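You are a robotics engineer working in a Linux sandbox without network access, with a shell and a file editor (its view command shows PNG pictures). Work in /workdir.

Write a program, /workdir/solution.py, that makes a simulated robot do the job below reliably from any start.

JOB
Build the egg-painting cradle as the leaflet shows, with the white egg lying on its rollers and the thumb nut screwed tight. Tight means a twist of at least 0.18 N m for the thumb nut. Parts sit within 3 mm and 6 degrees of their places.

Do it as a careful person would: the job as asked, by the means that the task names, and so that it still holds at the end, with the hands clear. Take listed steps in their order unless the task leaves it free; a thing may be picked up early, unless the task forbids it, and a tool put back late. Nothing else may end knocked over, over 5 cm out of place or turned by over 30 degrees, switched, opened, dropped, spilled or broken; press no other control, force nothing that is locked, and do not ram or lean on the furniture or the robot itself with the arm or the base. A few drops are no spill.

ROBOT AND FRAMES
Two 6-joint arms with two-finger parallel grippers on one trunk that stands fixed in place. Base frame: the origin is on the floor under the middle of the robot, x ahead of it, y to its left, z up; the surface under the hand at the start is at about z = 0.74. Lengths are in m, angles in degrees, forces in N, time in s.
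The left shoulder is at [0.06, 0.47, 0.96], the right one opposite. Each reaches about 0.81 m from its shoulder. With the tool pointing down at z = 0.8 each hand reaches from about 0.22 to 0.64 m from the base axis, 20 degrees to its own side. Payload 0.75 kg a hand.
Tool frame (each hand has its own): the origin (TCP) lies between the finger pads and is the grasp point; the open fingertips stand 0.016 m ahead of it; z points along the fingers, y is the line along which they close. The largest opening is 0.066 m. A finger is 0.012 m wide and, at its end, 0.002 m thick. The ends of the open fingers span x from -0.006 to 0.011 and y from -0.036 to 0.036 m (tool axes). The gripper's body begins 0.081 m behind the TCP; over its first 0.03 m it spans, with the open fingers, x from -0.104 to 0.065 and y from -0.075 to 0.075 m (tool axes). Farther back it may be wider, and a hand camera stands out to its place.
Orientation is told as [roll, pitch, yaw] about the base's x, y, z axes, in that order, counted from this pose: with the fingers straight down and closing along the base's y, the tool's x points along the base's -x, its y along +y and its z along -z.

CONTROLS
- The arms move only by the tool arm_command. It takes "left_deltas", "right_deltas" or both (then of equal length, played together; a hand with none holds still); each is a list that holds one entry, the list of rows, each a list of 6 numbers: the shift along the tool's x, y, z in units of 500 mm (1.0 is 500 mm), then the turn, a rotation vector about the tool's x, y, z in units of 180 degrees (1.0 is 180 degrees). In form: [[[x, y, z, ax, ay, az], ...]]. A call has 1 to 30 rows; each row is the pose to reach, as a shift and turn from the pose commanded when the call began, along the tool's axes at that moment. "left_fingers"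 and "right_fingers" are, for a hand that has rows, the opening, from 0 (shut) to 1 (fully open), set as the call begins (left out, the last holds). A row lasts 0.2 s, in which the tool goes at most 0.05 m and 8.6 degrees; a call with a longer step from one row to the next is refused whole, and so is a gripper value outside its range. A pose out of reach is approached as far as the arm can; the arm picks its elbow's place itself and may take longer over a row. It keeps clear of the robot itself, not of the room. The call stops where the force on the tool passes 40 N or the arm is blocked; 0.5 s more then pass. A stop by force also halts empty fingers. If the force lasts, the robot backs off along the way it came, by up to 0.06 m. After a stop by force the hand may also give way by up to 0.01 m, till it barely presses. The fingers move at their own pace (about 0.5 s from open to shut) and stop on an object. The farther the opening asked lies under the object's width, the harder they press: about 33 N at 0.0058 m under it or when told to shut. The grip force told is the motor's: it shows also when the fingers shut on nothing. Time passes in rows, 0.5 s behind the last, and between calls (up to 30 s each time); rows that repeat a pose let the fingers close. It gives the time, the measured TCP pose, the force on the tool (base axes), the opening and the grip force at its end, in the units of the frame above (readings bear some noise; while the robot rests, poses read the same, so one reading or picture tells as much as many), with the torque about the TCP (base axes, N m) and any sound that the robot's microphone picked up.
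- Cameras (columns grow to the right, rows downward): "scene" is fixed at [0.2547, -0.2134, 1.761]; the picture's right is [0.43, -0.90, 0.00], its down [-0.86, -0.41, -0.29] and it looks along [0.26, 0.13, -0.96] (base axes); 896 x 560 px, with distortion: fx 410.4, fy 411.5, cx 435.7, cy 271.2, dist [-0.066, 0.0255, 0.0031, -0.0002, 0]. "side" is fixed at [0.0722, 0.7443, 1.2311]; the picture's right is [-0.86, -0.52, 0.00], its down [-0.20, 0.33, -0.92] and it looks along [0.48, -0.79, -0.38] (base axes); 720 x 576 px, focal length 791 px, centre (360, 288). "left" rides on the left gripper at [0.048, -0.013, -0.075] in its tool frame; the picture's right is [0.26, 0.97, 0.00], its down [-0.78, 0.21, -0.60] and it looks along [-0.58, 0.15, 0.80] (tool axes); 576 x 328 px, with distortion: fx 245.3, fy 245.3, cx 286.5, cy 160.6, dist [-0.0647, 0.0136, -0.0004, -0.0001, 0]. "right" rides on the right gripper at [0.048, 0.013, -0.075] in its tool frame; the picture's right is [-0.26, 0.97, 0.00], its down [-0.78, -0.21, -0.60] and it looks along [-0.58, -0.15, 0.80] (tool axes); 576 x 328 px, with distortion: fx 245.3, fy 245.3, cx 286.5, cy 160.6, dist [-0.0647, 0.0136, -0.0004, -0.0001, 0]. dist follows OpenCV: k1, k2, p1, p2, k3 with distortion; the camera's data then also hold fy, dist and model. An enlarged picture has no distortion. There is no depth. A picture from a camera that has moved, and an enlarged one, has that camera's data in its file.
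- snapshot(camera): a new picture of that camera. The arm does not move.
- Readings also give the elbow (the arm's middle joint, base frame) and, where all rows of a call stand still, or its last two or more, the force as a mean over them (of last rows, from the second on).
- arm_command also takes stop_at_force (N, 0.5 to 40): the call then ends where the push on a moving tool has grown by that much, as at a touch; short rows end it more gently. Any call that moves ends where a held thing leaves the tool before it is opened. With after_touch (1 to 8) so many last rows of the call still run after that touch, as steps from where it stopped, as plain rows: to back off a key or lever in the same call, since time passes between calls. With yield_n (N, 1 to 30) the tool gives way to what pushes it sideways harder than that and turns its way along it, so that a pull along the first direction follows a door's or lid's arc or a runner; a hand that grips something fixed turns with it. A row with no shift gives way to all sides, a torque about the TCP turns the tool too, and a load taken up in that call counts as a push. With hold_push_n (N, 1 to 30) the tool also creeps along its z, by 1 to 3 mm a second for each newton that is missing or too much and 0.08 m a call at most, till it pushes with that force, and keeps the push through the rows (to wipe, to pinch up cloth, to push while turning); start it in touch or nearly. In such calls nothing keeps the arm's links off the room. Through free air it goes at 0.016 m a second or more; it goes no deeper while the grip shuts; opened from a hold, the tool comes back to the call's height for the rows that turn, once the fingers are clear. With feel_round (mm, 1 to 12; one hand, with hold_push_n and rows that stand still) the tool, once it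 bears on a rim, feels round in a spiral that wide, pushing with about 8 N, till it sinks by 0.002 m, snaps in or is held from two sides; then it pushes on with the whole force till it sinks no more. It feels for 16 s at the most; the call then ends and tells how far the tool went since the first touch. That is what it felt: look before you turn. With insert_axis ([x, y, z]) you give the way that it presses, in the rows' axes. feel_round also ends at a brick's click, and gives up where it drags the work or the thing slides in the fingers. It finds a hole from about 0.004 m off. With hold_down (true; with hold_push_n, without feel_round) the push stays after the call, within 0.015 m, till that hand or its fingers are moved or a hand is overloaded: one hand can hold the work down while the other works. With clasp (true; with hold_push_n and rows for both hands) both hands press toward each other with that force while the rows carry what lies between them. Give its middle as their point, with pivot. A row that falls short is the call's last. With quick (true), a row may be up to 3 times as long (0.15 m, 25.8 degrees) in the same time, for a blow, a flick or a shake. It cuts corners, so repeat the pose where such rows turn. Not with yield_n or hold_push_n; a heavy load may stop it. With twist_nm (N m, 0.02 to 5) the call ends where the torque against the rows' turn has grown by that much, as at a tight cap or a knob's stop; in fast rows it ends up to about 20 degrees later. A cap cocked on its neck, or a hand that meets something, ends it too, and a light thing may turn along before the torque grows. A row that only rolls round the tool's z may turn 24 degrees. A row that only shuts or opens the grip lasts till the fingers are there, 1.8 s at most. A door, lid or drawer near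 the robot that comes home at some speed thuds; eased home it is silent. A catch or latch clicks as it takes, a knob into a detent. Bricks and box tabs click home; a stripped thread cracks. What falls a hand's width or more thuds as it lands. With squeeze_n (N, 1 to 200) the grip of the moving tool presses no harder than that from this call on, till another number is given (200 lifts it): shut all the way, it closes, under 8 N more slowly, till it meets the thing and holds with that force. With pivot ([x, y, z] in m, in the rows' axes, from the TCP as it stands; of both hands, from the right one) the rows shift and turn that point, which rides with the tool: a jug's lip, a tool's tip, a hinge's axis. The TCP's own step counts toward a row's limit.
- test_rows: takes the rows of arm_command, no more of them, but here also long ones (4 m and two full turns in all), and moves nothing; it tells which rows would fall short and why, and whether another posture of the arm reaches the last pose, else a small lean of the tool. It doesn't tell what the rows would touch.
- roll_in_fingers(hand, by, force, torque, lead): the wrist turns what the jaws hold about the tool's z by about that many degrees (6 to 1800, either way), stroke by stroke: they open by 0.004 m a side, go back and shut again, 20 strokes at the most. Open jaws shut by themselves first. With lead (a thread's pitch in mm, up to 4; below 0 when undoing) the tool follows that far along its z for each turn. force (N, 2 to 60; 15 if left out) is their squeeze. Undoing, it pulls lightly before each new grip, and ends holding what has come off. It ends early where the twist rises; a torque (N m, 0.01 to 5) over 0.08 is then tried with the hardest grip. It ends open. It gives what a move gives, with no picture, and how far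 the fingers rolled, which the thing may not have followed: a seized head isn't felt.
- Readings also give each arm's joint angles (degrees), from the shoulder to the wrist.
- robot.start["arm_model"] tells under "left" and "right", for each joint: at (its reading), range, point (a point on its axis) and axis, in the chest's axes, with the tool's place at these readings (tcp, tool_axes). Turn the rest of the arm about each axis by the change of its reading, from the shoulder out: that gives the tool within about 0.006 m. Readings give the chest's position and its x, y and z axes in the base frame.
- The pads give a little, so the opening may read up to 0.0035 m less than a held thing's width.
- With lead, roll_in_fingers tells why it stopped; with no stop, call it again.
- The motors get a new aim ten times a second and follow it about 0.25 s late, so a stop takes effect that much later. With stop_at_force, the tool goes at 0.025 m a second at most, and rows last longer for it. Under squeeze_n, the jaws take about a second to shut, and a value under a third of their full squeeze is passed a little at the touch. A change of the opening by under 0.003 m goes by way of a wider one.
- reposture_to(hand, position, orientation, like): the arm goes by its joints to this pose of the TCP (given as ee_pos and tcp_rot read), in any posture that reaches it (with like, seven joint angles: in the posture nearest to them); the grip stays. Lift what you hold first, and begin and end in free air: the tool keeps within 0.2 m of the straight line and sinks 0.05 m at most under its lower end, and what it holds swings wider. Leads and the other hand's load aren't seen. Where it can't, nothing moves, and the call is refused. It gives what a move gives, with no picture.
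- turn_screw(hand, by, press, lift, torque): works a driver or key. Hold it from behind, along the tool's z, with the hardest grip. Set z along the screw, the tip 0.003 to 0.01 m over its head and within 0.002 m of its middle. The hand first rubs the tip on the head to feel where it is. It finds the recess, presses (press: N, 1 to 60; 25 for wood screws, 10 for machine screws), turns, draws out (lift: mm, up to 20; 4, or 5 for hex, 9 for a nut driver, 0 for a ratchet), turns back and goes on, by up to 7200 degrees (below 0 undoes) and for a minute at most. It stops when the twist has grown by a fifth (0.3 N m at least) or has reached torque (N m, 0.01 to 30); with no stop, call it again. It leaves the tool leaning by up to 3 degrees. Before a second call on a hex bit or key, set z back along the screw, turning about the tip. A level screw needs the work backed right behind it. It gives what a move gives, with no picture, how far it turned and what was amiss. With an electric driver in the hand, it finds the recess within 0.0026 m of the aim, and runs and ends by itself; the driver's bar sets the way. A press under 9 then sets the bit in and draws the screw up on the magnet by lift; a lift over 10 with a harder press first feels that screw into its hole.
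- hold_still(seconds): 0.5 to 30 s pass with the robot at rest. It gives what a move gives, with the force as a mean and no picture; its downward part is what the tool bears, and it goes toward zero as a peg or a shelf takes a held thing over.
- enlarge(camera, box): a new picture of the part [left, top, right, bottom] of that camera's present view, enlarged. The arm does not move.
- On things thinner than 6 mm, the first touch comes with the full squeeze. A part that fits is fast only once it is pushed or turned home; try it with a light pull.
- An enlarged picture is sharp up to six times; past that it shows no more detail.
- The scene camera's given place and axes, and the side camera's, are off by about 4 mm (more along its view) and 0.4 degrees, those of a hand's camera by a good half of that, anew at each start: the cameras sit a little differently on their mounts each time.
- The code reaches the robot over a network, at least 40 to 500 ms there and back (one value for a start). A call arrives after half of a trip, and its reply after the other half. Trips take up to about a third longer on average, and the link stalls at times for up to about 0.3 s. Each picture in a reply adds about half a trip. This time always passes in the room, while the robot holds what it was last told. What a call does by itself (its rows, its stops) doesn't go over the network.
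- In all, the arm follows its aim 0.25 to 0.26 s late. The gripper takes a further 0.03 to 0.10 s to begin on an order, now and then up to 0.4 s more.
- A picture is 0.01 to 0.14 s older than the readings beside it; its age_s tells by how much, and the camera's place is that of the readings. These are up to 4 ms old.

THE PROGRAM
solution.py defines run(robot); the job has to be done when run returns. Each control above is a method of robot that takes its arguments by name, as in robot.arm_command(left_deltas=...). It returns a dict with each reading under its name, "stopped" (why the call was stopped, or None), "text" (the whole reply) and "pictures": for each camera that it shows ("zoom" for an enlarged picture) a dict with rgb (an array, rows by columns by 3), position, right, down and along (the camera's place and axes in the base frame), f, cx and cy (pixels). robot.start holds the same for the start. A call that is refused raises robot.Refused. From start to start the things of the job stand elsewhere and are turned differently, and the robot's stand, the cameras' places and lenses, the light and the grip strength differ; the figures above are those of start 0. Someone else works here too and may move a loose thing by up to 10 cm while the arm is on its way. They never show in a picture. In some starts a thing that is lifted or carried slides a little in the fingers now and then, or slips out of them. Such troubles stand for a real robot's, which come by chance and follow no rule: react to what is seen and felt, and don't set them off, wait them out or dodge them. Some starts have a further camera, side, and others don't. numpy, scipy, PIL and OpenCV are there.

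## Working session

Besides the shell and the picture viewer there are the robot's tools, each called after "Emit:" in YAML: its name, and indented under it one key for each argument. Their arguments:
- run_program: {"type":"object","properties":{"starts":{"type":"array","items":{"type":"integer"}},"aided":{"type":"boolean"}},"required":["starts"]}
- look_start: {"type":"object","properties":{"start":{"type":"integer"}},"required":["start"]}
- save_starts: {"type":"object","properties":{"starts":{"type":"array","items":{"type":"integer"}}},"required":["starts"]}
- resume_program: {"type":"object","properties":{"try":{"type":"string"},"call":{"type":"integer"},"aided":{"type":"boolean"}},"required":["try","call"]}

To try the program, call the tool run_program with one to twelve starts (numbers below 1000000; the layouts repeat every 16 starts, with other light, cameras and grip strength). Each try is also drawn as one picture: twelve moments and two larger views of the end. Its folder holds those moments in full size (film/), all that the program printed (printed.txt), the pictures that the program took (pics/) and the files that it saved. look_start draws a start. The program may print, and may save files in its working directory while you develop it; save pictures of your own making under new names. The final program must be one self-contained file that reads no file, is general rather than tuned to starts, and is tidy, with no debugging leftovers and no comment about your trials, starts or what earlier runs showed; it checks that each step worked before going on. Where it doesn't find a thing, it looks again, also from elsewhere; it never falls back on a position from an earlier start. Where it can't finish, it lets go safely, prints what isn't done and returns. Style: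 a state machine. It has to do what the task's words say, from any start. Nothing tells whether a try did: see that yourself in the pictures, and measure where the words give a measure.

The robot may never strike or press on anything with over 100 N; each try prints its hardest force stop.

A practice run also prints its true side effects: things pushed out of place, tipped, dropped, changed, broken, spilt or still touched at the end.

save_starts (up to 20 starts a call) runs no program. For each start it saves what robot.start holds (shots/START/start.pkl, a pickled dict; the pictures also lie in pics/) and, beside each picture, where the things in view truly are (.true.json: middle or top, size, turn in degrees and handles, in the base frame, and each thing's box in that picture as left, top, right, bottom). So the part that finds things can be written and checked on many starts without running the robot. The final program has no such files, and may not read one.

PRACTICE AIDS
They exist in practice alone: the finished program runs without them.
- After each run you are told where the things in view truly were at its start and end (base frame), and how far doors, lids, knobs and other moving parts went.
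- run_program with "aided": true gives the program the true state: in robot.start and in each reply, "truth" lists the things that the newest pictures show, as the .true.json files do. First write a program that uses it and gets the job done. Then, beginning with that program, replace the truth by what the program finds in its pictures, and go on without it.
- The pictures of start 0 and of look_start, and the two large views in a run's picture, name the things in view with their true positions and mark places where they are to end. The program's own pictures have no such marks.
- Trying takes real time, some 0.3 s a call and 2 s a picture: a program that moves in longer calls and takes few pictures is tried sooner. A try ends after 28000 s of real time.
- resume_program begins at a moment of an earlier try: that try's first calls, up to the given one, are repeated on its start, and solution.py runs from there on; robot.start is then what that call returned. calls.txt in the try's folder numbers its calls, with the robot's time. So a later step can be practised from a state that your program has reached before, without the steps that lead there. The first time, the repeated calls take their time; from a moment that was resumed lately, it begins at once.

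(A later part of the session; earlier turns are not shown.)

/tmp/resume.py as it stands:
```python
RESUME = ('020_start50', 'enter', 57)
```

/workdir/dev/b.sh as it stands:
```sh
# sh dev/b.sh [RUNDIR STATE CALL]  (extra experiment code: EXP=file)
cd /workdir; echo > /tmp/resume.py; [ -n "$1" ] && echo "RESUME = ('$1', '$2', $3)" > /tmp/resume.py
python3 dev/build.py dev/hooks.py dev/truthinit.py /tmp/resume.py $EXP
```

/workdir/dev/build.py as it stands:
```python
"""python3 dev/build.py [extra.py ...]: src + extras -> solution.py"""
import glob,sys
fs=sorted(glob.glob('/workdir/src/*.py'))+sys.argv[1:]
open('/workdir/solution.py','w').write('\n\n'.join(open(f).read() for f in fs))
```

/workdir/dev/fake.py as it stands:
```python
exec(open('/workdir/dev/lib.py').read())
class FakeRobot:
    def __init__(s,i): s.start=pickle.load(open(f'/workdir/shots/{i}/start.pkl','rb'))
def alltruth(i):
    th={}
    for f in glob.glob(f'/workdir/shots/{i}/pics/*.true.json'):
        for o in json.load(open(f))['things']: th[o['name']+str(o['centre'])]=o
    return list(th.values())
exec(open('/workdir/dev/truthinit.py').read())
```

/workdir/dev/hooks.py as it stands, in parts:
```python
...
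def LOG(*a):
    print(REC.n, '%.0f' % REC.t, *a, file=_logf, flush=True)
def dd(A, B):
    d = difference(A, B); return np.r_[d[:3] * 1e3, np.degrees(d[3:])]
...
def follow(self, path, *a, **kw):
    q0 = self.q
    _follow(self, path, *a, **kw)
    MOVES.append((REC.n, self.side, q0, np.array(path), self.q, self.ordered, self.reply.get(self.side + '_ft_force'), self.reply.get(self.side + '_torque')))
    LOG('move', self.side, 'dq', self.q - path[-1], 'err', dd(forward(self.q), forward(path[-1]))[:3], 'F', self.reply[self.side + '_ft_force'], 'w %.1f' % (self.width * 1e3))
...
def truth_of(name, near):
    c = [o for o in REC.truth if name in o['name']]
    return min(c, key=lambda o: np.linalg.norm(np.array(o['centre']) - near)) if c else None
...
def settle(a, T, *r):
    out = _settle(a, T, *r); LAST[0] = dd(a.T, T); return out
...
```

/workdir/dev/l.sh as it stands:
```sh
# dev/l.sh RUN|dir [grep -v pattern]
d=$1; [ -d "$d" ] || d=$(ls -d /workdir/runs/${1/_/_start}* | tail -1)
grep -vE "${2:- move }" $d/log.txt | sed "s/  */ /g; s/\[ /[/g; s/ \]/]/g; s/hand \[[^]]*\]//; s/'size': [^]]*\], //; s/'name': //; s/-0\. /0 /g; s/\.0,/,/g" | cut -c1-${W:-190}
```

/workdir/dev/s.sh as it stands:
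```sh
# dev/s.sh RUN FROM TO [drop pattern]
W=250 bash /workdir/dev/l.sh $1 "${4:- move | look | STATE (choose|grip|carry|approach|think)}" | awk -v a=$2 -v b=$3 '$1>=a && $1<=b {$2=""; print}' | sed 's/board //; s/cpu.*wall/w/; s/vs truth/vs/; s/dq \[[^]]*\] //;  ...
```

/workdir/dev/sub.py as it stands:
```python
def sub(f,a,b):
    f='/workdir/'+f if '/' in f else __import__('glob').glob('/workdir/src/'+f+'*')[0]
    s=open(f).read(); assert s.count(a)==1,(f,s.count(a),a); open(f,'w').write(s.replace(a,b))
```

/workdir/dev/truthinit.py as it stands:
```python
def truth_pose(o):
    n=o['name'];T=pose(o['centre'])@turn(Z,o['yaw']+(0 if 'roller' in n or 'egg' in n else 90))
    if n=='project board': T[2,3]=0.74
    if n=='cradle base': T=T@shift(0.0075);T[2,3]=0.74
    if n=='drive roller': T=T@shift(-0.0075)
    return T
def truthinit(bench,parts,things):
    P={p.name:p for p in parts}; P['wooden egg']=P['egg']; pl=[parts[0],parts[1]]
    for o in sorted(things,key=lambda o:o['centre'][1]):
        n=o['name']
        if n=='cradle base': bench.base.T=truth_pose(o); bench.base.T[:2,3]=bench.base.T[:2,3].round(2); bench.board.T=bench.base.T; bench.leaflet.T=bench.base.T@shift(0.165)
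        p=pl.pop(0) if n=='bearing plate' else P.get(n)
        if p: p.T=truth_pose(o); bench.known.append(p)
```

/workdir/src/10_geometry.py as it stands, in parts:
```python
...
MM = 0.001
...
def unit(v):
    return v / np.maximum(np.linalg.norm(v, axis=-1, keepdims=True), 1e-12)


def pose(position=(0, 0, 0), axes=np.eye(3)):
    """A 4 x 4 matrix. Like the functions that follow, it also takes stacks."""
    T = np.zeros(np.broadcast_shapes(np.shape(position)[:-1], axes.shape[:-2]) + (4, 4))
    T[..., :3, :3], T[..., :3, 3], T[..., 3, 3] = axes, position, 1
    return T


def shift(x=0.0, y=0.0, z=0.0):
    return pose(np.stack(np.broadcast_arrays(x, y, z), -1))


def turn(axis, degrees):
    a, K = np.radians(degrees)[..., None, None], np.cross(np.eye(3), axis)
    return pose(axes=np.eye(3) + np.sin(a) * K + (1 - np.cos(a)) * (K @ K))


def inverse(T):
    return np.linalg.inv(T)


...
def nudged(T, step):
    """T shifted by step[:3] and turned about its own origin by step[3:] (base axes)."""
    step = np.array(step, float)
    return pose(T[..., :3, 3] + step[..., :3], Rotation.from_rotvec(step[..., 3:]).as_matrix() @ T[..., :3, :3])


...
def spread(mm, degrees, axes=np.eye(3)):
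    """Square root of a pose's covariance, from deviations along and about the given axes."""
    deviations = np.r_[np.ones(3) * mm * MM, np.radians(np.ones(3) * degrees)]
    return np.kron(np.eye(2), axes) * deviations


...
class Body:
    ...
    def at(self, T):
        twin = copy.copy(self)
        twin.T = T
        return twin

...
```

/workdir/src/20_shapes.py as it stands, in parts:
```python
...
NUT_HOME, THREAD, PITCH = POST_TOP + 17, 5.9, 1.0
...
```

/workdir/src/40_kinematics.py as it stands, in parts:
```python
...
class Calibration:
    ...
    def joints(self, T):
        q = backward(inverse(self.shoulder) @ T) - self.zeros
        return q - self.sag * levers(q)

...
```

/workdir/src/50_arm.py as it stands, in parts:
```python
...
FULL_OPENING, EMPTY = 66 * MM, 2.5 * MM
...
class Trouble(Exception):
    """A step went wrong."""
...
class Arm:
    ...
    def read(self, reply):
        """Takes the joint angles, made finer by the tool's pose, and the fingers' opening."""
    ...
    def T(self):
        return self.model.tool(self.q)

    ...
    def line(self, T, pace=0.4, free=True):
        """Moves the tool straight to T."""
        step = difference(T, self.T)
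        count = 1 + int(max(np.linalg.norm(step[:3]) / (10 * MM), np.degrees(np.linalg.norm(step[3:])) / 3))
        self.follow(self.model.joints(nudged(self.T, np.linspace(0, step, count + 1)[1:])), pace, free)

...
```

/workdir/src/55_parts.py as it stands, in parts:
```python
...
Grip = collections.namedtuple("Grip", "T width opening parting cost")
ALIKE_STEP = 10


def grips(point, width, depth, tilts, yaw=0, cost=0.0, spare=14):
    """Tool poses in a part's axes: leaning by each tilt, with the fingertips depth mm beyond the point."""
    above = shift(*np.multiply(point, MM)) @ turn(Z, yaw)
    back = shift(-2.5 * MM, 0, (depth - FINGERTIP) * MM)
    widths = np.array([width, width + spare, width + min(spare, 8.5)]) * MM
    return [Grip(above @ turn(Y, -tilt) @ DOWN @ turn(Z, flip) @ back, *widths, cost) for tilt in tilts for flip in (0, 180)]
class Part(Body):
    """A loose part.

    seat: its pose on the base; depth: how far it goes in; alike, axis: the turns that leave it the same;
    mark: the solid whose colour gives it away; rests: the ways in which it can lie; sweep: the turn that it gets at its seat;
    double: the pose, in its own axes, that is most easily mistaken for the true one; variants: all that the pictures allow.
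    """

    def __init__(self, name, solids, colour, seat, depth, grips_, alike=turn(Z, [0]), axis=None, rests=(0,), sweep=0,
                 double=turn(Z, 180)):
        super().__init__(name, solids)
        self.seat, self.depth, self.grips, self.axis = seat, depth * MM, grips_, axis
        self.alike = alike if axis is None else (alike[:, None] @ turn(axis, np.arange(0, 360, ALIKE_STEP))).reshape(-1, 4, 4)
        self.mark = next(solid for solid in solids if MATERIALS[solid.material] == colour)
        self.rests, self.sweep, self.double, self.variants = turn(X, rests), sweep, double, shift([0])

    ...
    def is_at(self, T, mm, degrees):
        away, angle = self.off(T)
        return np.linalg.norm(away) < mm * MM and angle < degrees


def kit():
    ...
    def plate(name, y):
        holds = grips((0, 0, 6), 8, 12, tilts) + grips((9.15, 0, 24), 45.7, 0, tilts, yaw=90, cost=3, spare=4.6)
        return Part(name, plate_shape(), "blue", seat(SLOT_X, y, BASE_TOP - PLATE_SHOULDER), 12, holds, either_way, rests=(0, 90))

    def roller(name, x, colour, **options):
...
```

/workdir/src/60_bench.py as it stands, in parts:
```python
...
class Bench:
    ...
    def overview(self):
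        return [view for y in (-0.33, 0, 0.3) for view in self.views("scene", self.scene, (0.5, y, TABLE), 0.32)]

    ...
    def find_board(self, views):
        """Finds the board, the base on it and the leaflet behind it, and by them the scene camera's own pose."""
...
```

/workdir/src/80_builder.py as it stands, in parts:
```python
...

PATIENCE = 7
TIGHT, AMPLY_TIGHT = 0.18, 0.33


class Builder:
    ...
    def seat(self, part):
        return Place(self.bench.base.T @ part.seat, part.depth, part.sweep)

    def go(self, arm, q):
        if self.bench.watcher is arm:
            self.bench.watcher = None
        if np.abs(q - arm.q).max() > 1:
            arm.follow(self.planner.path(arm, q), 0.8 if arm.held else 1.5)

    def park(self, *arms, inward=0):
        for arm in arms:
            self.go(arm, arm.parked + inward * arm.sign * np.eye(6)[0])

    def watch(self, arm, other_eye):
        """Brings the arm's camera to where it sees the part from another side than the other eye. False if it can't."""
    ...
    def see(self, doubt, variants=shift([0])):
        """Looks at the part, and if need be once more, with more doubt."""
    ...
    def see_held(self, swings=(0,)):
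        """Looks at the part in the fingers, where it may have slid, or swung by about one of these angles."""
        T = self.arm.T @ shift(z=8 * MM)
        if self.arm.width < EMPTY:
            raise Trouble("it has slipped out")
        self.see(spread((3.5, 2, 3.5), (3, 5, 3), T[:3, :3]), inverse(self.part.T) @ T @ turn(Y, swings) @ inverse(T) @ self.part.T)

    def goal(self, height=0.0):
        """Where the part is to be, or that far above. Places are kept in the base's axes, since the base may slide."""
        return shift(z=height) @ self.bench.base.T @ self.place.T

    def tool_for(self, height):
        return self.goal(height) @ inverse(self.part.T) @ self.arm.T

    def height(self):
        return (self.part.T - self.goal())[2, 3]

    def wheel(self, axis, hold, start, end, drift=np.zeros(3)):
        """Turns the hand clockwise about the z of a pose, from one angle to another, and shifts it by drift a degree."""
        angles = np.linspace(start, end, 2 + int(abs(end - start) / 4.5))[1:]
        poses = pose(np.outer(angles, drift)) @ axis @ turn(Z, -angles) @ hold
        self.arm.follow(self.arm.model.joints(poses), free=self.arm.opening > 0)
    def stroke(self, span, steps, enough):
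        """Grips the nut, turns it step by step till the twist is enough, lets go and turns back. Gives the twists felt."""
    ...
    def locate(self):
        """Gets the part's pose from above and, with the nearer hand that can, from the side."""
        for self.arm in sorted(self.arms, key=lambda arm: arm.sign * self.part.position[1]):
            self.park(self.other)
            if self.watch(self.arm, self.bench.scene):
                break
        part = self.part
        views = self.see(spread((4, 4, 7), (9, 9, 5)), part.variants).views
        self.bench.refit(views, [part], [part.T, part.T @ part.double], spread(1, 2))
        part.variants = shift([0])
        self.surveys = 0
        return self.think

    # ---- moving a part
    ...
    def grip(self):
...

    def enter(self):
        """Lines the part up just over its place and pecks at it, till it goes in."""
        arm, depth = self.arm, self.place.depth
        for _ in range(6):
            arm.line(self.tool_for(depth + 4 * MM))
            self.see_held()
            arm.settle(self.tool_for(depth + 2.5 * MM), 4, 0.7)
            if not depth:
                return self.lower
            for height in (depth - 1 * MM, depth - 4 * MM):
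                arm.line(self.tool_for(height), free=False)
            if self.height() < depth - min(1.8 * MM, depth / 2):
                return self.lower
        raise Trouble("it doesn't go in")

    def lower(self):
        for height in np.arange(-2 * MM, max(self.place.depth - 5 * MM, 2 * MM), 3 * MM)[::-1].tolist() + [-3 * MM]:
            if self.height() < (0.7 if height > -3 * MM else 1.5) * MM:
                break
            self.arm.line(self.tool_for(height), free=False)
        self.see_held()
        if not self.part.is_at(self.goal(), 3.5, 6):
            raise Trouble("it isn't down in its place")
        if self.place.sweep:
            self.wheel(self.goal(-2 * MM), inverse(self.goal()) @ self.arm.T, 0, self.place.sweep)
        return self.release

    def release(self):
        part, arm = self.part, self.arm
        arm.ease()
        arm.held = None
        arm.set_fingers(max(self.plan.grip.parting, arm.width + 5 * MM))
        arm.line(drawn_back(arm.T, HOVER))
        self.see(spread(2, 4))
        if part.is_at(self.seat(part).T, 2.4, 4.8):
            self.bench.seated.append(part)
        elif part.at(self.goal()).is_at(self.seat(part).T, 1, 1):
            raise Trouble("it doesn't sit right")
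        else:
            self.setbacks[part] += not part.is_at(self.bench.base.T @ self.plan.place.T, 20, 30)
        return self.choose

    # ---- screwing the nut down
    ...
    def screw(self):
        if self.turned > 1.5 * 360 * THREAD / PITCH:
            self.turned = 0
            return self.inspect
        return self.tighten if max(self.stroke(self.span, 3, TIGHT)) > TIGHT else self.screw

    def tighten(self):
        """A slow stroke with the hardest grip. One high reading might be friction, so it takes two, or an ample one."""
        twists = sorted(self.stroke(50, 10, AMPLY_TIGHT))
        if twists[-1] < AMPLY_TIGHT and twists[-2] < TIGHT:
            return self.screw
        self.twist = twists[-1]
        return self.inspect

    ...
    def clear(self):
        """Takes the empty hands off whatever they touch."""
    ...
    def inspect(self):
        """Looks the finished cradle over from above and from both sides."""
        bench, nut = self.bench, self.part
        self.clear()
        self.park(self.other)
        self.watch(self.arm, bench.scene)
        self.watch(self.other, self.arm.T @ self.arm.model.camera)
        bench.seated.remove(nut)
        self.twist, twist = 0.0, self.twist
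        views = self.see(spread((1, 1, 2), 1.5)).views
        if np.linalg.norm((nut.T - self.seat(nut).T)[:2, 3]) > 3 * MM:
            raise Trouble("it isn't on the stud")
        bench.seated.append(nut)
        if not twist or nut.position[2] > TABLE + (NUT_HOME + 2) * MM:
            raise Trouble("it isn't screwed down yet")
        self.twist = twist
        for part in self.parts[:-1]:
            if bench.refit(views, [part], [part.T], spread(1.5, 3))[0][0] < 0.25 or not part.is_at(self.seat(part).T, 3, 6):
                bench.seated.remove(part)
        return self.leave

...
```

```bash
cd /workdir && W=700 bash dev/l.sh 021_50 " move "
```

```text
7 151 look left  board 0.92 base 0.87 [-0.23 -0.01 -0.04] right plate 0.86 [-0.66 0.97 -1.66 0.18 0. 0.09]
7 151 off [0.78 -1.01 17.15] 0.5 w 6.6 vs truth [4.68 7.45 -0.85] -90
12 172 STOPPED stopped in row 3 (left hand): it sank and bears again, or is held from two sides; the commanded pose is now the measured one
12 172 FEEL 0 0 6 3 dt 13.4 [-2.17 0.38 -0.99 -1.45 -2.81 -0.12] [-0.4, 1.4, 2.0] stopped in row 3 (left hand): it sank and bears again, or is held from two sides; the commanded pose is now the measured one | ["left joints allow a turn about the tool's z of: [90, -250.0]", 'the left tool went since the first touch: [-0.0047, 0.0037, -0.0122]', 'stopped in row 3 (left hand): it sank and bears again, or is held from two sides; the commanded pose is now the measured one']
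16 172 look left  board 0.90 base 0.78 [-1.99 0.73 -0.82] right plate 0.87 [-0.59 -1.21 2.33 -2.81 2.95 -0.42]
16 172 off [-0.06 -1.78 1.34] 4.3 w 6.6 vs truth [5.13 5.63 0.34] 270
23 179 look left  board 0.91 base 0.86 [-2.1 3.15 -0.56] right plate 0.78 [0.14 0.23 -0.23 0.66 -0.41 -0.57]
23 179 off [2.48 -3. 15.5] 0.8 w 6.6 vs truth [5.1 6.71 -0.5] 269
28 190 STOPPED stopped in row 3 (left hand): it sank and bears again, or is held from two sides; the commanded pose is now the measured one
28 190 FEEL 0 0 3 3 dt 4.0 [-0.02 -1.78 1. -1.21 -0.61 -0.37] [-0.4, 0.6, 0.3] stopped in row 3 (left hand): it sank and bears again, or is held from two sides; the commanded pose is now the measured one | ["left joints allow a turn about the tool's z of: [90, -250.0]", 'the left tool went since the first touch: [-0.0002, -0.0002, -0.0097]', 'stopped in row 3 (left hand): it sank and bears again, or is held from two sides; the commanded pose is now the measured one']
32 190 look left  board 0.90 base 0.76 [-0.03 0.2 -0.04] right plate 0.72 [-0.03 0.88 -0.21 2.07 0.15 1.35]
32 190 off [0.02 -1.11 0.79] 1.4 w 6.6 vs truth [4.57 6.82 -0.21] 271
39 197 look left  board 0.86 base 0.83 [-0.89 1.52 -0.62] right plate 0.85 [-0.12 -0.9 0.42 -2.44 0.49 -0.64]
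39 197 off [0.78 -2.26 12.23] 2.3 w 6.6 vs truth [4.9 6.36 0.23] 271
42 220 FEEL 1 1 6 4 dt 18.1 [6.63 -3.85 9.04 -0.94 -1.28 1.18] [-4.7, 11.3, 8.9] None | ["left joints allow a turn about the tool's z of: [90, -250.0]", 'the left tool went since the first touch: [0.0025, -0.0022, -0.0031]']
46 220 look left  board 0.90 base 0.78 [2.1 -0.46 1.21] right plate 0.78 [1.06 0.59 -0.11 1.86 -12.08 1.3]
46 220 off [4.54 -2.46 8.93] 13.5 w 6.6 vs truth [4.81 6.36 -0.07] -89
53 229 look left  board 0.88 base 0.82 [-3.18 1.21 -1.65] right plate 0.86 [-0.12 -0.43 0.27 -1.93 -0.03 -1.42]
53 229 off [0.08 -1.47 3.96] 1.6 w 6.6 vs truth [4.74 6.04 -0.04] 269
58 256 FEEL -1 1 6 3 dt 18.6 [-0.36 -0.97 -0.25 -1.84 -1.17 -1.14] [6.4, -13.2, 7.8] None | ["left joints allow a turn about the tool's z of: [70, -270.0]", 'the left tool went since the first touch: [0.0002, 0.0001, -0.0012]']
62 256 look left  board 0.90 base 0.76 [-1.05 0.11 -0.26] right plate 0.80 [-0.73 0.59 1.02 1.55 0.91 1.75]
62 256 off [0.18 -0.57 0.77] 0.9 w 7.0 vs truth [4.57 7.13 -0.23] 271
69 262 look left  board 0.88 base 0.82 [-0.23 5.67 -0.62] right plate 0.85 [0.08 -0.32 -0.13 -2.08 -0.55 -2.59]
69 262 off [0.36 -1.7 7.12] 1.9 w 6.6 vs truth [4.98 6.86 0.12] 269
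74 289 FEEL 0 -1.5 6 3 dt 18.6 [-0.31 -0.08 0.04 -0.52 -1.11 2.57] [-0.2, -6.2, 10.6] None | ["left joints allow a turn about the tool's z of: [80, -270.0]", 'the left tool went since the first touch: [-0.0016, -0.0004, -0.0011]']
78 289 look left  board 0.90 base 0.82 [-3.5 2.97 3.1] right plate 0.86 [-0.12 0.08 1.04 1.05 1.18 0.77]
78 289 off [0.39 -2.06 1.08] 0.6 w 6.6 vs truth [5.19 6.57 0.08] 270
85 295 look left  board 0.89 base 0.82 [-3.15 5.37 -0.27] right plate 0.90 [0.16 -0.46 0.18 -1.39 -0.48 -0.51]
85 295 off [0.59 -2.22 2.13] 0.8 w 6.6 vs truth [5. 5.86 0.13] 270
90 322 FEEL 0 0 10 4 dt 18.5 [-0.06 1.41 -0.07 -1.23 -1.87 0.6] [-0.7, 10.3, 12.3] None | ["left joints allow a turn about the tool's z of: [80, -260.0]", 'the left tool went since the first touch: [-0.0021, 0.0004, -0.0016]']
94 322 look left  board 0.91 base 0.81 [-0.87 3.68 0.64] right plate 0.88 [-0.37 0.05 1.36 0.42 1.95 0.43]
94 322 off [-0.12 -2.04 1.29] 0.9 w 6.6 vs truth [4.98 6.55 0.29] -90
```

```bash
cd /workdir && cat > dev/exp_feel.py <<'EOF'
def tweak(B):
    def enter():
        arm, depth = B.arm, B.place.depth
        def tool(x, y, h, roll=0, pitch=0, yaw=0):
            foot = pose(B.goal(depth)[:3,3] - [0,0,0.029], B.bench.base.T[:3,:3])
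            return foot @ shift(x*MM, y*MM, h*MM) @ turn(Z,yaw) @ turn(Y, pitch) @ turn(X, -roll) @ inverse(foot) @ B.tool_for(depth)
        def go(rows):
            arm.follow(arm.model.joints(np.array([tool(*r) for r in rows])), 1.0, free=False)
        def ramp(keys, counts):
            return np.vstack([np.linspace(a, b, n+1)[1:] for a, b, n in zip(keys, keys[1:], counts)])
        for dx, dy in ((0,0),(.8,.8),(-.8,.8),(.8,-.8),(-.8,-.8),(0,0)):
          for kind in 'ACT':
            tilt = (3,3) if kind=='C' else (0,3) if kind=='T' else (0,0)
            start = (-2,-1.7) if kind=='C' else (-1.7,0) if kind=='T' else (0,0)
            for _ in range(4):
                if B.height() > depth+2.5*MM: break
                arm.line(shift(z=depth+7*MM-B.height())@arm.T, free=False)
            arm.line(tool(*start, 6, *tilt))
            B.see_held()
            s=np.array([dx,dy,0,0,0])
            arm.settle(tool(*(s+[*start,3.5,*tilt])), 3, 0.9)
            if kind=='A':
                a=np.arange(1,21)*np.pi/4; r=np.linspace(.8,2.6,20)
                rows=np.vstack([ramp(np.array([[0,0,3.5,0,0],[0,0,-2,0,0]]),[3]), np.c_[r*np.cos(a),r*np.sin(a),np.linspace(-2,-3.5,20),0*a,0*a],[[0,0,-4,0,0],[0,0,-5,0,0]]])
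            elif kind=='C':
                rows=ramp(np.array([[-2,-1.7,3.5,3,3],[-2,-1.7,-1,3,3],[-2,2.5,-2,3,3],[-2,.5,-3,3,3],[2.5,0,-4,3,3],[0,0,-5,3,3]]),[3,8,2,8,3])
            else:
                rows=ramp(np.array([[-1.7,0,3.5,0,3],[-1.7,0,-.5,0,3],[-1.7,2.5,-1,0,3],[-1.7,-2.5,-2,0,3],[-1.7,0,-3,0,3],[2.5,0,-4,0,3],[0,0,-5,0,3]]),[2,4,8,3,6,2])
            go(rows+s)
            LOG('TRIAL', kind, dx, dy, dd(B.part.T,B.goal()), arm.reply[arm.side+'_ft_force'][2], 'true z', truth_of('plate',B.part.position)['centre'][2])
        return None
    B.enter = enter
EOF
EXP=dev/exp_feel.py sh dev/b.sh 020_start50 enter 57
```

```text
(no output)
```

Emit:
resume_program:
  try: "020_start50"
  call: 57
  aided: true

```text
start 50: the program ran to its end; ended at 421 s after 172 calls; force stops 0; side effects: ec cheek is still touched; picture: runs/022_start50/film.png
truly, at the start (base frame, m): bearing plate middle [0.54, 0.245, 0.777], turned -90.0 degrees; bearing plate middle [0.54, 0.185, 0.777], turned -90.0 degrees; plain roller middle [0.467, -0.272, 0.751], turned -169.0 degrees; drive roller middle [0.523, -0.168, 0.763], turned -90.0 degrees; wooden egg middle [0.498, 0.307, 0.768], turned -178.0 degrees; pen guide middle [0.435, -0.13, 0.751], turned -90.0 degrees; thumb nut middle [0.376, -0.184, 0.753], turned -122.0 degrees; cradle base middle [0.482, 0.03, 0.815], turned -90.0 degrees; project board middle [0.49, 0.03, 0.754], turned -90.0 degrees
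truly, at the end (base frame, m): bearing plate middle [0.54, 0.245, 0.777], turned -90.0 degrees; bearing plate middle [0.47, -0.009, 0.792], turned -96.0 degrees; plain roller middle [0.467, -0.272, 0.751], turned -169.0 degrees; drive roller middle [0.523, -0.168, 0.763], turned -90.0 degrees; wooden egg middle [0.498, 0.307, 0.768], turned -178.0 degrees; pen guide middle [0.435, -0.13, 0.751], turned -90.0 degrees; thumb nut middle [0.376, -0.184, 0.753], turned -122.0 degrees; cradle base middle [0.481, 0.04, 0.815], turned -95.0 degrees; project board middle [0.49, 0.03, 0.754], turned -90.0 degrees; egg cradle leaflet middle [0.742, -0.043, 0.873], turned -95.0 degrees; masking tape middle [0.72, -0.53, 0.752], turned 110.0 degrees; glue bottle middle [0.83, -0.45, 0.827], turned -110.0 degrees
```

```bash
cd /workdir; bash dev/l.sh 022_50 " move | look " | sed 's/w 6.*//' | cut -d' ' -f1,3-
```

```text
5 off [-0.96 1.29 16.17] 1.8 
9 TRIAL A 0 0 [-0.15 -0.2 5.83 0.07 -0.03 -0.02] -1.4 true z 0.789
15 off [-0.29 -1.48 15.04] 3.6 
19 TRIAL C 0 0 [2.22 0.94 8.53 -3.33 2.93 0.23] 0.4 true z 0.792
25 off [-1.37 -1.5 18.25] 3.5 
29 TRIAL T 0 0 [1.19 -1.55 7.73 -0.41 2.92 0.05] -1.0 true z 0.791
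35 off [2.3 -2.93 19.66] 1.1 
39 TRIAL A 0.8 0.8 [3.83 -0.48 12.45 -0.37 -0.68 -0.15] 1.7 true z 0.795
45 off [-0.97 2.96 14.05] 3.5 
49 TRIAL C 0.8 0.8 [1.75 1.81 8.07 -3.25 2.88 0.09] -0.2 true z 0.792
55 off [0. -0.9 16.44] 3.2 
59 TRIAL T 0.8 0.8 [2.55 -1.2 9.72 -0.14 2.84 0.02] -1.1 true z 0.793
66 off [-1.2 -0.46 16.58] 0.1 
70 TRIAL A -0.8 0.8 [-0.52 -0.28 11.22 -0.26 -0.18 -0.2] -0.1 true z 0.794
76 off [-1.37 1.27 16.61] 4.9 
80 TRIAL C -0.8 0.8 [0.2 0.89 10.2 -3.14 2.8 -0.18] -0.4 true z 0.794
86 off [-1.87 -1.08 19.71] 2.9 
88 TRIAL T -0.8 0.8 [0.46 -0.22 9.96 -0.04 2.8 -0.09] -0.8 true z 0.794
94 off [0.06 -1.17 21.12] 0.4 
98 TRIAL A 0.8 -0.8 [1.98 -1.77 11.05 -0.41 -0.07 0.1] -0.1 true z 0.795
104 off [-1.52 0.76 15.81] 4.3 
108 TRIAL C 0.8 -0.8 [3.68 -0.29 8.31 -3.37 2.94 0.17] -1.4 true z 0.792
114 off [-0.37 -0.22 19.38] 2.9 
118 TRIAL T 0.8 -0.8 [3.62 -2.81 12.54 -0.29 2.69 -0.1] -0.4 true z 0.796
124 off [-0.53 -0.71 17.77] 0.2 
127 TRIAL A -0.8 -0.8 [-1.01 0.2 5.68 0.03 -0.03 0.] -0.8 true z 0.789
133 off [2.01 0.22 16.47] 4.2 
136 TRIAL C -0.8 -0.8 [1.35 0.88 8.45 -3.02 3.14 0.13] 0.0 true z 0.792
142 off [0.05 -2.25 15.74] 3.1 
145 TRIAL T -0.8 -0.8 [1.69 -1.19 8.42 -0.2 2.83 0.03] -1.6 true z 0.792
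151 off [1.86 0.74 18.] 0.3 
153 TRIAL A 0 0 [-0.89 -0.38 6.47 0.06 0.07 0.01] -1.7 true z 0.79
159 off [0.88 -0.01 18.21] 4.2 
162 TRIAL C 0 0 [1.57 1.2 7.53 -3.02 3.05 0.24] -1.2 true z 0.791
168 off [0.37 -2.51 18.67] 3.2 
172 TRIAL T 0 0 [1.24 -0.68 8.5 -0.11 2.8 -0.] 0.3 true z 0.792
```

```bash
cd /workdir && for r in 020_37 020_44 020_50; do echo $r; grep -E "stroke|screwing|shut" runs/${r/_/_start}/log.txt | awk '/screwing/{f=1} f' | grep -v shut | sed 's/  */ /g; s/drift.*\] \(-\?[0-9.]*\) \[/ \1 [/' | cut -d' ' -f4- | cut -c1-120 | awk 'NR<4 || NR%3==0 || length($0)>70' ; grep shut runs/${r/_/_start}/log.txt | tail -1; done
```

```text
020_37
right [ 0. 0.59 -0.81] [ 33. 42. 63. 32. 57. -72.] [2.1, -1.1, 8.9]
90.0 [0.05 0.09 0. ]  0.1 [0.523, -0.07, 0.888] -66.0
180.0 [ 0.07 0.02 -0.05]  0.3 [0.523, -0.07, 0.888] -157.0
450.0 [-0.03 -0.02 -0.05]  0.4 [0.523, -0.069, 0.887] -67.0
720.0 [ 0.04 -0.05 -0.03]  0.9 [0.524, -0.069, 0.887] 23.0
990.0 [ 0.03 -0.03 -0.13]  0.9 [0.523, -0.069, 0.886] 113.0
1260.0 [-0.11 -0.07 -0.08]  -0.2 [0.522, -0.071, 0.885] -158.0
1530.0 [ 0.02 -0.07 -0.1 ]  -0.2 [0.523, -0.07, 0.884] -68.0
1800.0 [-0.05 0.08 -0.05]  -0.6 [0.522, -0.071, 0.884] 22.0
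2070.0 [ 0. -0.04 -0.04]  -0.0 [0.523, -0.07, 0.883] 112.0
813 1626 shut 25.2 32.8 err [-0.96 -0.11 -0.81]
020_44
right [ 0.27 0.73 -0.63] [ 32. 57. 41. 39. 45. -55.] [9.5, -6.5, 11.3]
50.0 [-0.11 -0.19 -0.17]  -1.5 [0.62, -0.021, 0.889] -6.0
100.0 [-0.02 0. -0.06]  -1.1 [0.62, -0.021, 0.889] -49.0
250.0 [-0.08 -0.16 -0.05]  0.4 [0.622, -0.019, 0.888] 178.0
400.0 [-0.06 0.11 0.06]  0.5 [0.622, -0.02, 0.888] 43.0
550.0 [-0.03 -0.09 0.11]  0.7 [0.623, -0.02, 0.887] -93.0
633.3333333333334 [-0.02 0.09 0.11 0.12 0.07 0.05 0.12 0.11 0.08 0.04]  1.0 [0.622, -0.02, 0.887] -179.0
683.3333333333334 [-0.15 0.02 -0.02]  0.7 [0.623, -0.02, 0.887] 132.0
833.3333333333334 [ 0.16 0.11 -0.19]  1.2 [0.623, -0.021, 0.887] -2.0
966.6666666666667 [0.11 0.17 0.06 0.19 0.02 0.17 0.12 0.01 0.16 0.09]  0.9 [0.623, -0.021, 0.886] -136.0
1016.6666666666667 [-0.12 0.08 -0.07]  0.9 [0.623, -0.022, 0.886] 178.0
1100.0 [ 0.11 0.21 0.18 0.02 0.18 0.16 0.12 0.02 0.14 -0.04]  0.3 [0.623, -0.023, 0.886] 89.0
1200.0 [-0.1 -0.04 -0.02]  1.7 [0.623, -0.021, 0.886] -12.0
1350.0 [ 0.04 -0.18 -0.05]  2.3 [0.625, -0.019, 0.885] -145.0
1500.0 [ 0.01 -0.09 0.02]  3.4 [0.626, -0.018, 0.885] 81.0
1650.0 [-0.11 -0.17 -0.05]  4.3 [0.627, -0.019, 0.885] -53.0
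1800.0 [ 0.14 0.13 -0.03]  4.2 [0.627, -0.019, 0.884] 172.0
1950.0 [ 0.14 -0.09 0.03]  4.4 [0.627, -0.02, 0.884] 37.0
2100.0 [ 0.11 0.15 -0.03]  3.2 [0.626, -0.022, 0.883] -99.0
2250.0 [-0.08 0.1 0.08]  3.5 [0.627, -0.023, 0.883] 127.0
2373.3333333333335 [ 0.19 0.16 -0.01 -0.12 -0.27 0.03 0.25 0.47]  3.3 [0.626, -0.023, 0.883] 49.0
1038 2320 shut 26.7 31.6 err [ 0.08 -0.07 -1.28]
020_50
left [ 0.67 -0. -0.74] [-53. 46. 57. 40. 58. -70.] [6.8, 6.8, 8.8]
90.0 [-0.01 -0.02 -0.06]  1.2 [0.521, 0.027, 0.889] 175.0
180.0 [-0.07 -0.01 -0.08]  0.9 [0.521, 0.027, 0.888] 84.0
450.0 [-0.04 0.02 -0.03]  0.3 [0.521, 0.026, 0.888] 169.0
720.0 [-0.04 -0.02 -0.04]  0.9 [0.521, 0.026, 0.887] -110.0
990.0 [-0.08 -0.01 -0.02]  2.0 [0.521, 0.027, 0.886] -21.0
1260.0 [-0.08 -0.12 -0.02]  2.3 [0.521, 0.027, 0.885] 70.0
1530.0 [ 0.01 0.02 -0.01]  3.7 [0.519, 0.03, 0.885] 161.0
1800.0 [-0.1 -0.11 -0.05]  3.7 [0.52, 0.028, 0.884] -108.0
2070.0 [-0.08 -0.13 -0. ]  2.9 [0.521, 0.028, 0.883] -19.0
1014 1634 shut 26.5 33.2 err [-0.4  -0.13 -0.89]
```

```bash
cd /workdir
cat > /tmp/e.py <<'EOF'
exec(open('/workdir/dev/sub.py').read())
sub('55','''ALIKE_STEP = 10
''','''ALIKE_STEP = 10

# Ways into a place: the part's lean, and the track of its foot (mm along, across and above the rim).
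# A leaning plate leads with one corner, which catches first at the slot's side and then at its end.
Entry = collections.namedtuple("Entry", "lean track")
CORNER_FIRST = Entry(4.5, ((-2.3, -1.9, 3.5), (-2.3, -1.9, -1), (-2.3, 2.5, -2), (-2.3, 0.5, -3), (3.2, 0, -4), (0, 0, -6)))
CROSSWISE = Entry(0, ((0, 0, 2.5), (0, 0, -1.5), (0, 1.3, -2), (0, -1.3, -3), (1.3, 0, -3.5), (-1.3, 0, -4), (0, 0, -5)))
''')
sub('55','''    seat: its pose on the base; depth: how far it goes in; alike''','''    seat: its pose on the base; depth, entry: how far and how it goes in; alike''')
sub('55','''                 double=turn(Z, 180)):''','''                 double=turn(Z, 180), entry=CROSSWISE):''')
sub('55','''self.seat, self.depth, self.grips, self.axis = seat, depth * MM, grips_, axis''','''self.seat, self.depth, self.entry, self.grips, self.axis = seat, depth * MM, entry, grips_, axis''')
sub('55','''12, holds, either_way, rests=(0, 90))''','''12, holds, either_way,
                    rests=(0, 90), entry=CORNER_FIRST)''')
sub('80','''PATIENCE = 7
TIGHT, AMPLY_TIGHT = 0.18, 0.33
''','''PATIENCE = 9
TIGHT, AMPLY_TIGHT = 0.18, 0.33
FREE_RUN = 0.8 * 360 * THREAD / PITCH
''')
sub('80','''        """Looks at the part in the fingers, where it may have slid, or swung by about one of these angles."""
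        T = self.arm.T @ shift(z=8 * MM)
        if self.arm.width < EMPTY:
            raise Trouble("it has slipped out")
        self.see(spread((3.5, 2, 3.5), (3, 5, 3), T[:3, :3]), inverse(self.part.T) @ T @ turn(Y, swings) @ inverse(T) @ self.part.T)
''','''        """Looks at the part in the fingers, where it may have slid, or swung by about one of these angles.

        The pads keep all but the egg square to themselves.
        """
        part, T = self.part, self.arm.T @ shift(z=8 * MM)
        if self.arm.width < EMPTY:
            raise Trouble("it has slipped out")
        part.T = nudged(part.T, np.r_[0, 0, 0, np.cross((part.T @ self.plan.grip.T)[:3, 1], T[:3, 1])])
        askew = 4 if part.name == "egg" else 0.8
        self.see(spread((3.5, 2, 3.5), (askew, 5, askew), T[:3, :3]), inverse(part.T) @ T @ turn(Y, swings) @ inverse(T) @ part.T)
''')
sub('80','''    def tool_for(self, height):
        return self.goal(height) @ inverse(self.part.T) @ self.arm.T
''','''    def tool_for(self, height):
        return self.goal(height) @ inverse(self.part.T) @ self.arm.T

    def way_in(self):
        """The tool's poses along the part's entry, which leans and slides toward the arm's shoulder."""
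        (lean, track), depth = self.part.entry if self.place.depth else CROSSWISE, self.place.depth
        foot = pose(self.goal(depth - self.part.half[2])[:3, 3], self.bench.base.T[:3, :3])
        toward = np.array([-1, -self.arm.sign, 1])
        return foot @ pose(track * toward * MM) @ turn(unit(np.cross(Z, toward)), lean) @ inverse(foot) @ self.tool_for(depth)
''')
a=open('/workdir/src/80_builder.py').read(); i=a.index('    def enter(self):'); j=a.index('        if self.place.sweep:')
a=a[:i]+'''    def enter(self):
        """Lines the part up just over its place and rubs it lightly over the rim, till it goes in."""
        arm, depth = self.arm, self.place.depth
        for _ in range(5):
            arm.line(shift(z=2.5 * MM) @ self.way_in()[0])
            self.see_held()
            arm.settle(self.way_in()[0], 4, 0.8)
            if not depth:
                return self.lower
            arm.follow(arm.model.joints(self.way_in()[1:]), 0.03, free=False)
            if self.height() < depth - min(2.8 * MM, depth / 2):
                return self.lower
        raise Trouble("it doesn't go in")

    def lower(self):
        """Sets the part down by small steps, and once more if it has come to rest askew."""
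        for again in (False, True):
            if again:
                self.arm.line(self.tool_for(3 * MM), free=False)
            for height in np.arange(-2 * MM, max(self.height() - 2 * MM, 2 * MM), 3 * MM)[::-1].tolist() + [-3 * MM]:
                if self.height() < (0.7 if height > -3 * MM else 1.5) * MM or self.height() > height + 9 * MM:
                    break
                self.arm.line(self.tool_for(height), free=False)
            self.see_held()
            if self.part.is_at(self.goal(min(self.height(), 2 * MM)), 1.8, 5):
                break
        if not self.part.is_at(self.goal(), 3.5, 6):
            raise Trouble("it isn't down in its place")
'''+a[j:]
open('/workdir/src/80_builder.py','w').write(a)
sub('80','''        if self.turned > 1.5 * 360 * THREAD / PITCH:
            self.turned = 0
            return self.inspect
        return self.tighten if max(self.stroke(self.span, 3, TIGHT)) > TIGHT else self.screw
''','''        """Runs the nut down. While it can't be near the end of its thread, only an ample twist counts."""
        if self.turned > 2 * FREE_RUN:
            self.turned = FREE_RUN
            return self.inspect
        enough = AMPLY_TIGHT if self.turned < FREE_RUN else TIGHT
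        return self.tighten if max(self.stroke(self.span, 3, enough)) > enough else self.screw
''')
sub('80','''        """A slow stroke with the hardest grip. One high reading might be friction, so it takes two, or an ample one."""
        twists = sorted(self.stroke(50, 10, AMPLY_TIGHT))
        if twists[-1] < AMPLY_TIGHT and twists[-2] < TIGHT:
            return self.screw
''','''        """Two slow strokes. One high reading might be friction, so each needs two, or an ample one."""
        for _ in range(2):
            twists = sorted(self.stroke(50, 10, AMPLY_TIGHT))
            if twists[-1] < AMPLY_TIGHT and twists[-2] < TIGHT:
                return self.screw
''')
sub('80','''        self.clear()
        self.park(self.other)
        self.watch(self.arm, bench.scene)
''','''        self.clear()
        self.park(*self.arms)
        bench.find_board(bench.overview())
        self.watch(self.arm, bench.scene)
''')
sub('80','(NUT_HOME + 2) * MM','(NUT_HOME + 1.4) * MM')
sub('80','''        self.surveys = 0
        return self.think
''','''        self.surveys = 0
        return self.choose if self.sits() else self.think
''')
sub('80','''        if part.is_at(self.seat(part).T, 2.4, 4.8):
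            self.bench.seated.append(part)
        elif part.at(self.goal()).is_at(self.seat(part).T, 1, 1):
            raise Trouble("it doesn't sit right")
        else:
            self.setbacks[part] += not part.is_at(self.bench.base.T @ self.plan.place.T, 20, 30)
        return self.choose
''','''        if not self.sits():
            if part.at(self.goal()).is_at(self.seat(part).T, 1, 1):
                raise Trouble("it doesn't sit right")
            self.setbacks[part] += not part.is_at(self.bench.base.T @ self.plan.place.T, 20, 30)
        return self.choose
''')
sub('80','''    def go(self, arm, q):''','''    def sits(self):
        """Whether the part is well within the tolerance of its seat. If so, it counts as seated from now on."""
        if self.part.is_at(self.seat(self.part).T, 2.4, 4.8):
            self.bench.seated.append(self.part)
        return self.part in self.bench.seated

    def go(self, arm, q):''')
EOF
python3 /tmp/e.py
cat > dev/exp_feel.py <<'EOF'
def tweak(B):
    def enter():
        arm, depth = B.arm, B.place.depth
        for dx, dy in ((0,0),(.8,.8),(-.8,.8),(.8,-.8),(-.8,-.8),(0,0))*2:
            for _ in range(4):
                if B.height() > depth+2.5*MM: break
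                arm.line(shift(z=depth+7*MM-B.height())@arm.T, free=False)
            arm.line(shift(z=2.5 * MM) @ B.way_in()[0])
            B.see_held()
            s=shift(dx*MM,dy*MM)
            arm.settle(s@B.way_in()[0], 4, 0.8)
            arm.follow(arm.model.joints(s@B.way_in()[1:]), 0.03, free=False)
            LOG('TRIAL', dx, dy, dd(B.part.T,B.goal()), arm.reply[arm.side+'_ft_force'][2], 'true z', truth_of('plate',B.part.position)['centre'][2])
        return None
    B.enter = enter
EOF
EXP=dev/exp_feel.py sh dev/b.sh 020_start39 enter 57
```

```text
(no output)
```

Emit:
resume_program:
  try: "020_start39"
  call: 57
  aided: true

```text
start 39: the program ran to its end; ended at 434 s after 118 calls; force stops 0; side effects: ec cheek is still touched; picture: runs/023_start39/film.png
truly, at the start (base frame, m): bearing plate middle [0.59, 0.245, 0.777], turned -90.0 degrees; bearing plate middle [0.59, 0.185, 0.777], turned -90.0 degrees; plain roller middle [0.679, -0.118, 0.751], turned 93.0 degrees; drive roller middle [0.379, -0.021, 0.753], turned -7.0 degrees; wooden egg middle [0.492, 0.27, 0.768], turned 82.0 degrees; pen guide middle [0.485, -0.13, 0.751], turned -90.0 degrees; thumb nut middle [0.424, -0.256, 0.75], turned -14.0 degrees; cradle base middle [0.532, 0.03, 0.815], turned -90.0 degrees; project board middle [0.54, 0.03, 0.754], turned -90.0 degrees
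truly, at the end (base frame, m): bearing plate middle [0.59, 0.245, 0.777], turned -90.0 degrees; bearing plate middle [0.507, -0.007, 0.79], turned -95.0 degrees; plain roller middle [0.679, -0.118, 0.751], turned 93.0 degrees; drive roller middle [0.379, -0.023, 0.753], turned -7.0 degrees; wooden egg middle [0.492, 0.27, 0.768], turned 82.0 degrees; pen guide middle [0.485, -0.13, 0.751], turned -90.0 degrees; thumb nut middle [0.424, -0.256, 0.75], turned -15.0 degrees; cradle base middle [0.521, 0.041, 0.815], turned -95.0 degrees; project board middle [0.54, 0.03, 0.754], turned -90.0 degrees; egg cradle leaflet middle [0.825, 0.005, 0.873], turned -87.0 degrees; masking tape middle [0.77, -0.53, 0.752], turned 110.0 degrees; glue bottle middle [0.88, -0.45, 0.827], turned -110.0 degrees
```

```bash
cd /workdir; bash dev/l.sh 023_39 " move | look " | sed 's/w 6.*//' | cut -d' ' -f1,3-
```

```text
5 off [0.76 -1.34 17.93] 5.1 
9 TRIAL 0 0 [-1.73 1.5 8.04 -3.09 -3.13 0.06] -0.1 true z 0.792
15 off [3.08 -2.05 19.08] 4.7 
18 TRIAL 0.8 0.8 [-1.15 1.37 7.97 -3.27 -3.16 -0.09] 0.5 true z 0.791
24 off [3.26 -2.74 18.59] 4.9 
30 TRIAL -0.8 0.8 [-1.76 1.38 10.5 -3.58 -3.38 -0.16] 1.9 true z 0.795
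36 off [1.28 -0.05 20.95] 4.4 
39 TRIAL 0.8 -0.8 [-1.45 1.07 6.6 -3.1 -3.04 -0.03] -1.1 true z 0.79
45 off [2.27 -0.76 15.74] 4.5 
50 TRIAL -0.8 -0.8 [-1.83 1.57 5.41 -3.24 -2.89 -0.03] 0.4 true z 0.789
56 off [3.2 -0.3 19.45] 4.5 
59 TRIAL 0 0 [-1.51 1.17 7.03 -3.57 -3.09 0.13] -2.2 true z 0.791
65 off [2.16 -1.57 17.28] 4.2 
69 TRIAL 0 0 [-1.34 1.35 5.88 -3.41 -3.04 -0.03] -1.2 true z 0.789
75 off [1.23 0.47 17.7] 4.4 
78 TRIAL 0.8 0.8 [-0.88 1.48 5.61 -3.33 -3.04 -0.02] -2.2 true z 0.789
84 off [2.14 -2.35 19.47] 4.9 
88 TRIAL -0.8 0.8 [-1.21 1.6 8.11 -3.79 -3.12 -0.03] -2.8 true z 0.792
94 off [1.56 -1.61 17.73] 4.3 
97 TRIAL 0.8 -0.8 [-0.77 0.65 5.88 -3.31 -3.01 -0.01] -0.8 true z 0.789
103 off [1.43 -1.27 17.76] 4.4 
106 TRIAL -0.8 -0.8 [-2.45 1.7 5.39 -3.11 -2.72 0.07] -1.1 true z 0.789
112 off [3.84 -2.21 18.91] 4.6 
118 TRIAL 0 0 [-1.36 1.76 6.71 -3.32 -3.02 0.14] -0.3 true z 0.79
```

```bash
cd /workdir && (OPENBLAS_NUM_THREADS=1 timeout 560 python3 dev/sim.py 3 2>&1 | tail -5 & OPENBLAS_NUM_THREADS=1 timeout 560 python3 dev/sim.py 7 2>&1 | tail -5; wait); grep -c . /tmp/sim3/log.txt; grep -hE "TROUBLE|SIM" /tmp/sim3/log.txt /tmp/sim7/log.txt | head; sh dev/b.sh
```

```text
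Done: the cradle is built and its nut took 0.25 N m.
[([-0.0, 0.0, 0.0], 0), ([0.0, 0.0, 0.0], 0), ([0.0, -0.0, 0.0], 0), ([0.0, 0.0, 0.0], 0), ([-0.0, 0.0, 0.0], 0), ([0.0, 0.0, 0.0], 0), ([0.0, 0.0, -6.0], 0)]
Done: the cradle is built and its nut took 0.25 N m.
[([0.0, -0.0, 0.0], 0), ([-0.0, -0.0, 0.0], 0), ([0.0, 0.0, 0.0], 0), ([-0.0, -0.0, 0.0], 0), ([-0.0, -0.0, 0.0], 0), ([0.0, 0.0, 0.0], 0), ([0.0, 0.0, -6.0], 0)]
648
403 563 SIM touches -7.5
413 560 SIM touches -5.0
```

```bash
cd /workdir && grep -l SIM /tmp/sim3/log.txt /tmp/sim7/log.txt; bash dev/s.sh /tmp/sim3 385 425 "xxx" | head -40
```

```text
/tmp/sim3/log.txt
/tmp/sim7/log.txt
385 move left err [0. 0 0.] F [0, 0, 0] w 26.8
386 move left err [0. 0 2.7] F [0, 0, 0] w 26.8
386 STATE lower thumb nut w 201
390 look left 0.9 base 0.9 [0.1 -0.0 0.0] thumb nut 0.9 [0.3 -0.1 -0.0 0. 0.0 0.0]
390 off [0.1 -0.0 -0.1] 0.1 w 26.8
391 move left err [0 0 0.] F [0, 0, 0] w 26.8
391 STATE release thumb nut w 204
392 move left err [0 0 0.] F [0, 0, 0] w 26.8
394 move left err [0 0 0.] F [0, 0, 0] w 36.5
398 look left 0.9 base 0.9 [0.0 -0.0 0.0] thumb nut 0.9 [0.1 0.1 1.8 0.0 -0.0 -0.]
398 off [0.0 -0.0 -0.2] 0.0 w 36.5
398 STATE choose thumb nut w 208
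398 STATE steady thumb nut w 208
399 move left err [0 0 -0.] F [0, 0, 0] w 36.5
400 move right err [0 0. -0.] F [0, 0, 0] w 66.0
402 move right err [0 0 -0.] F [0, 0, 0] w 4.0
403 move right err [0 0 -0.] F [0, 0, 0] w 4.0
403 SIM touches -7.5
404 move right err [0 0 -0.] F [0, 0, 0] w 4.0
405 move left err [0. 0. 0.] F [0, 0, 0] w 42.0
406 look left 0.9 base 0.0 [0.0 0.1 -0.0]
407 move left err [0. 0. -0.] F [0, 0, 0] w 42.0
407 screwing left [0.6 0. -0.7] [-54. 45. 59. 41. 55. -72.] [0, 0, 0]
408 look left 0.9 base 0.6 [-0.2 0.1 -0.0]
409 move left err [0. 0. -0.] F [0, 0, 0] w 42.0
410 shut 26.8 0 err [0. 0. 0.]
411 move left err [0 0. 0.] F [0, 0, 0] w 26.8
412 move left err [0 0 0.] F [0, 0, 0] w 26.8
413 move left err [0 0 -0.] F [0, 0, 0] w 26.8
414 move left err [0 0 -0.] F [0, 0, 0] w 26.8
417 move left err [0. 0. -0.] F [0, 0, 0] w 42.0
417 stroke 90.0 [0 0 -0.] drift [-0.1 0.1 -0.2] 0.0
418 look left 0.9 base 0.4 [0.0 0.0 0.0]
419 move left err [0. 0. -0.] F [0, 0, 0] w 42.0
420 shut 26.5 0 err [0 0. 0.]
421 move left err [0 0. 0.] F [0, 0, 0] w 26.5
422 move left err [0 0 0.] F [0, 0, 0] w 26.5
423 move left err [0 0 -0.] F [0, 0, 0] w 26.5
424 move left err [0 0 -0.] F [0, 0, 0] w 26.5
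```

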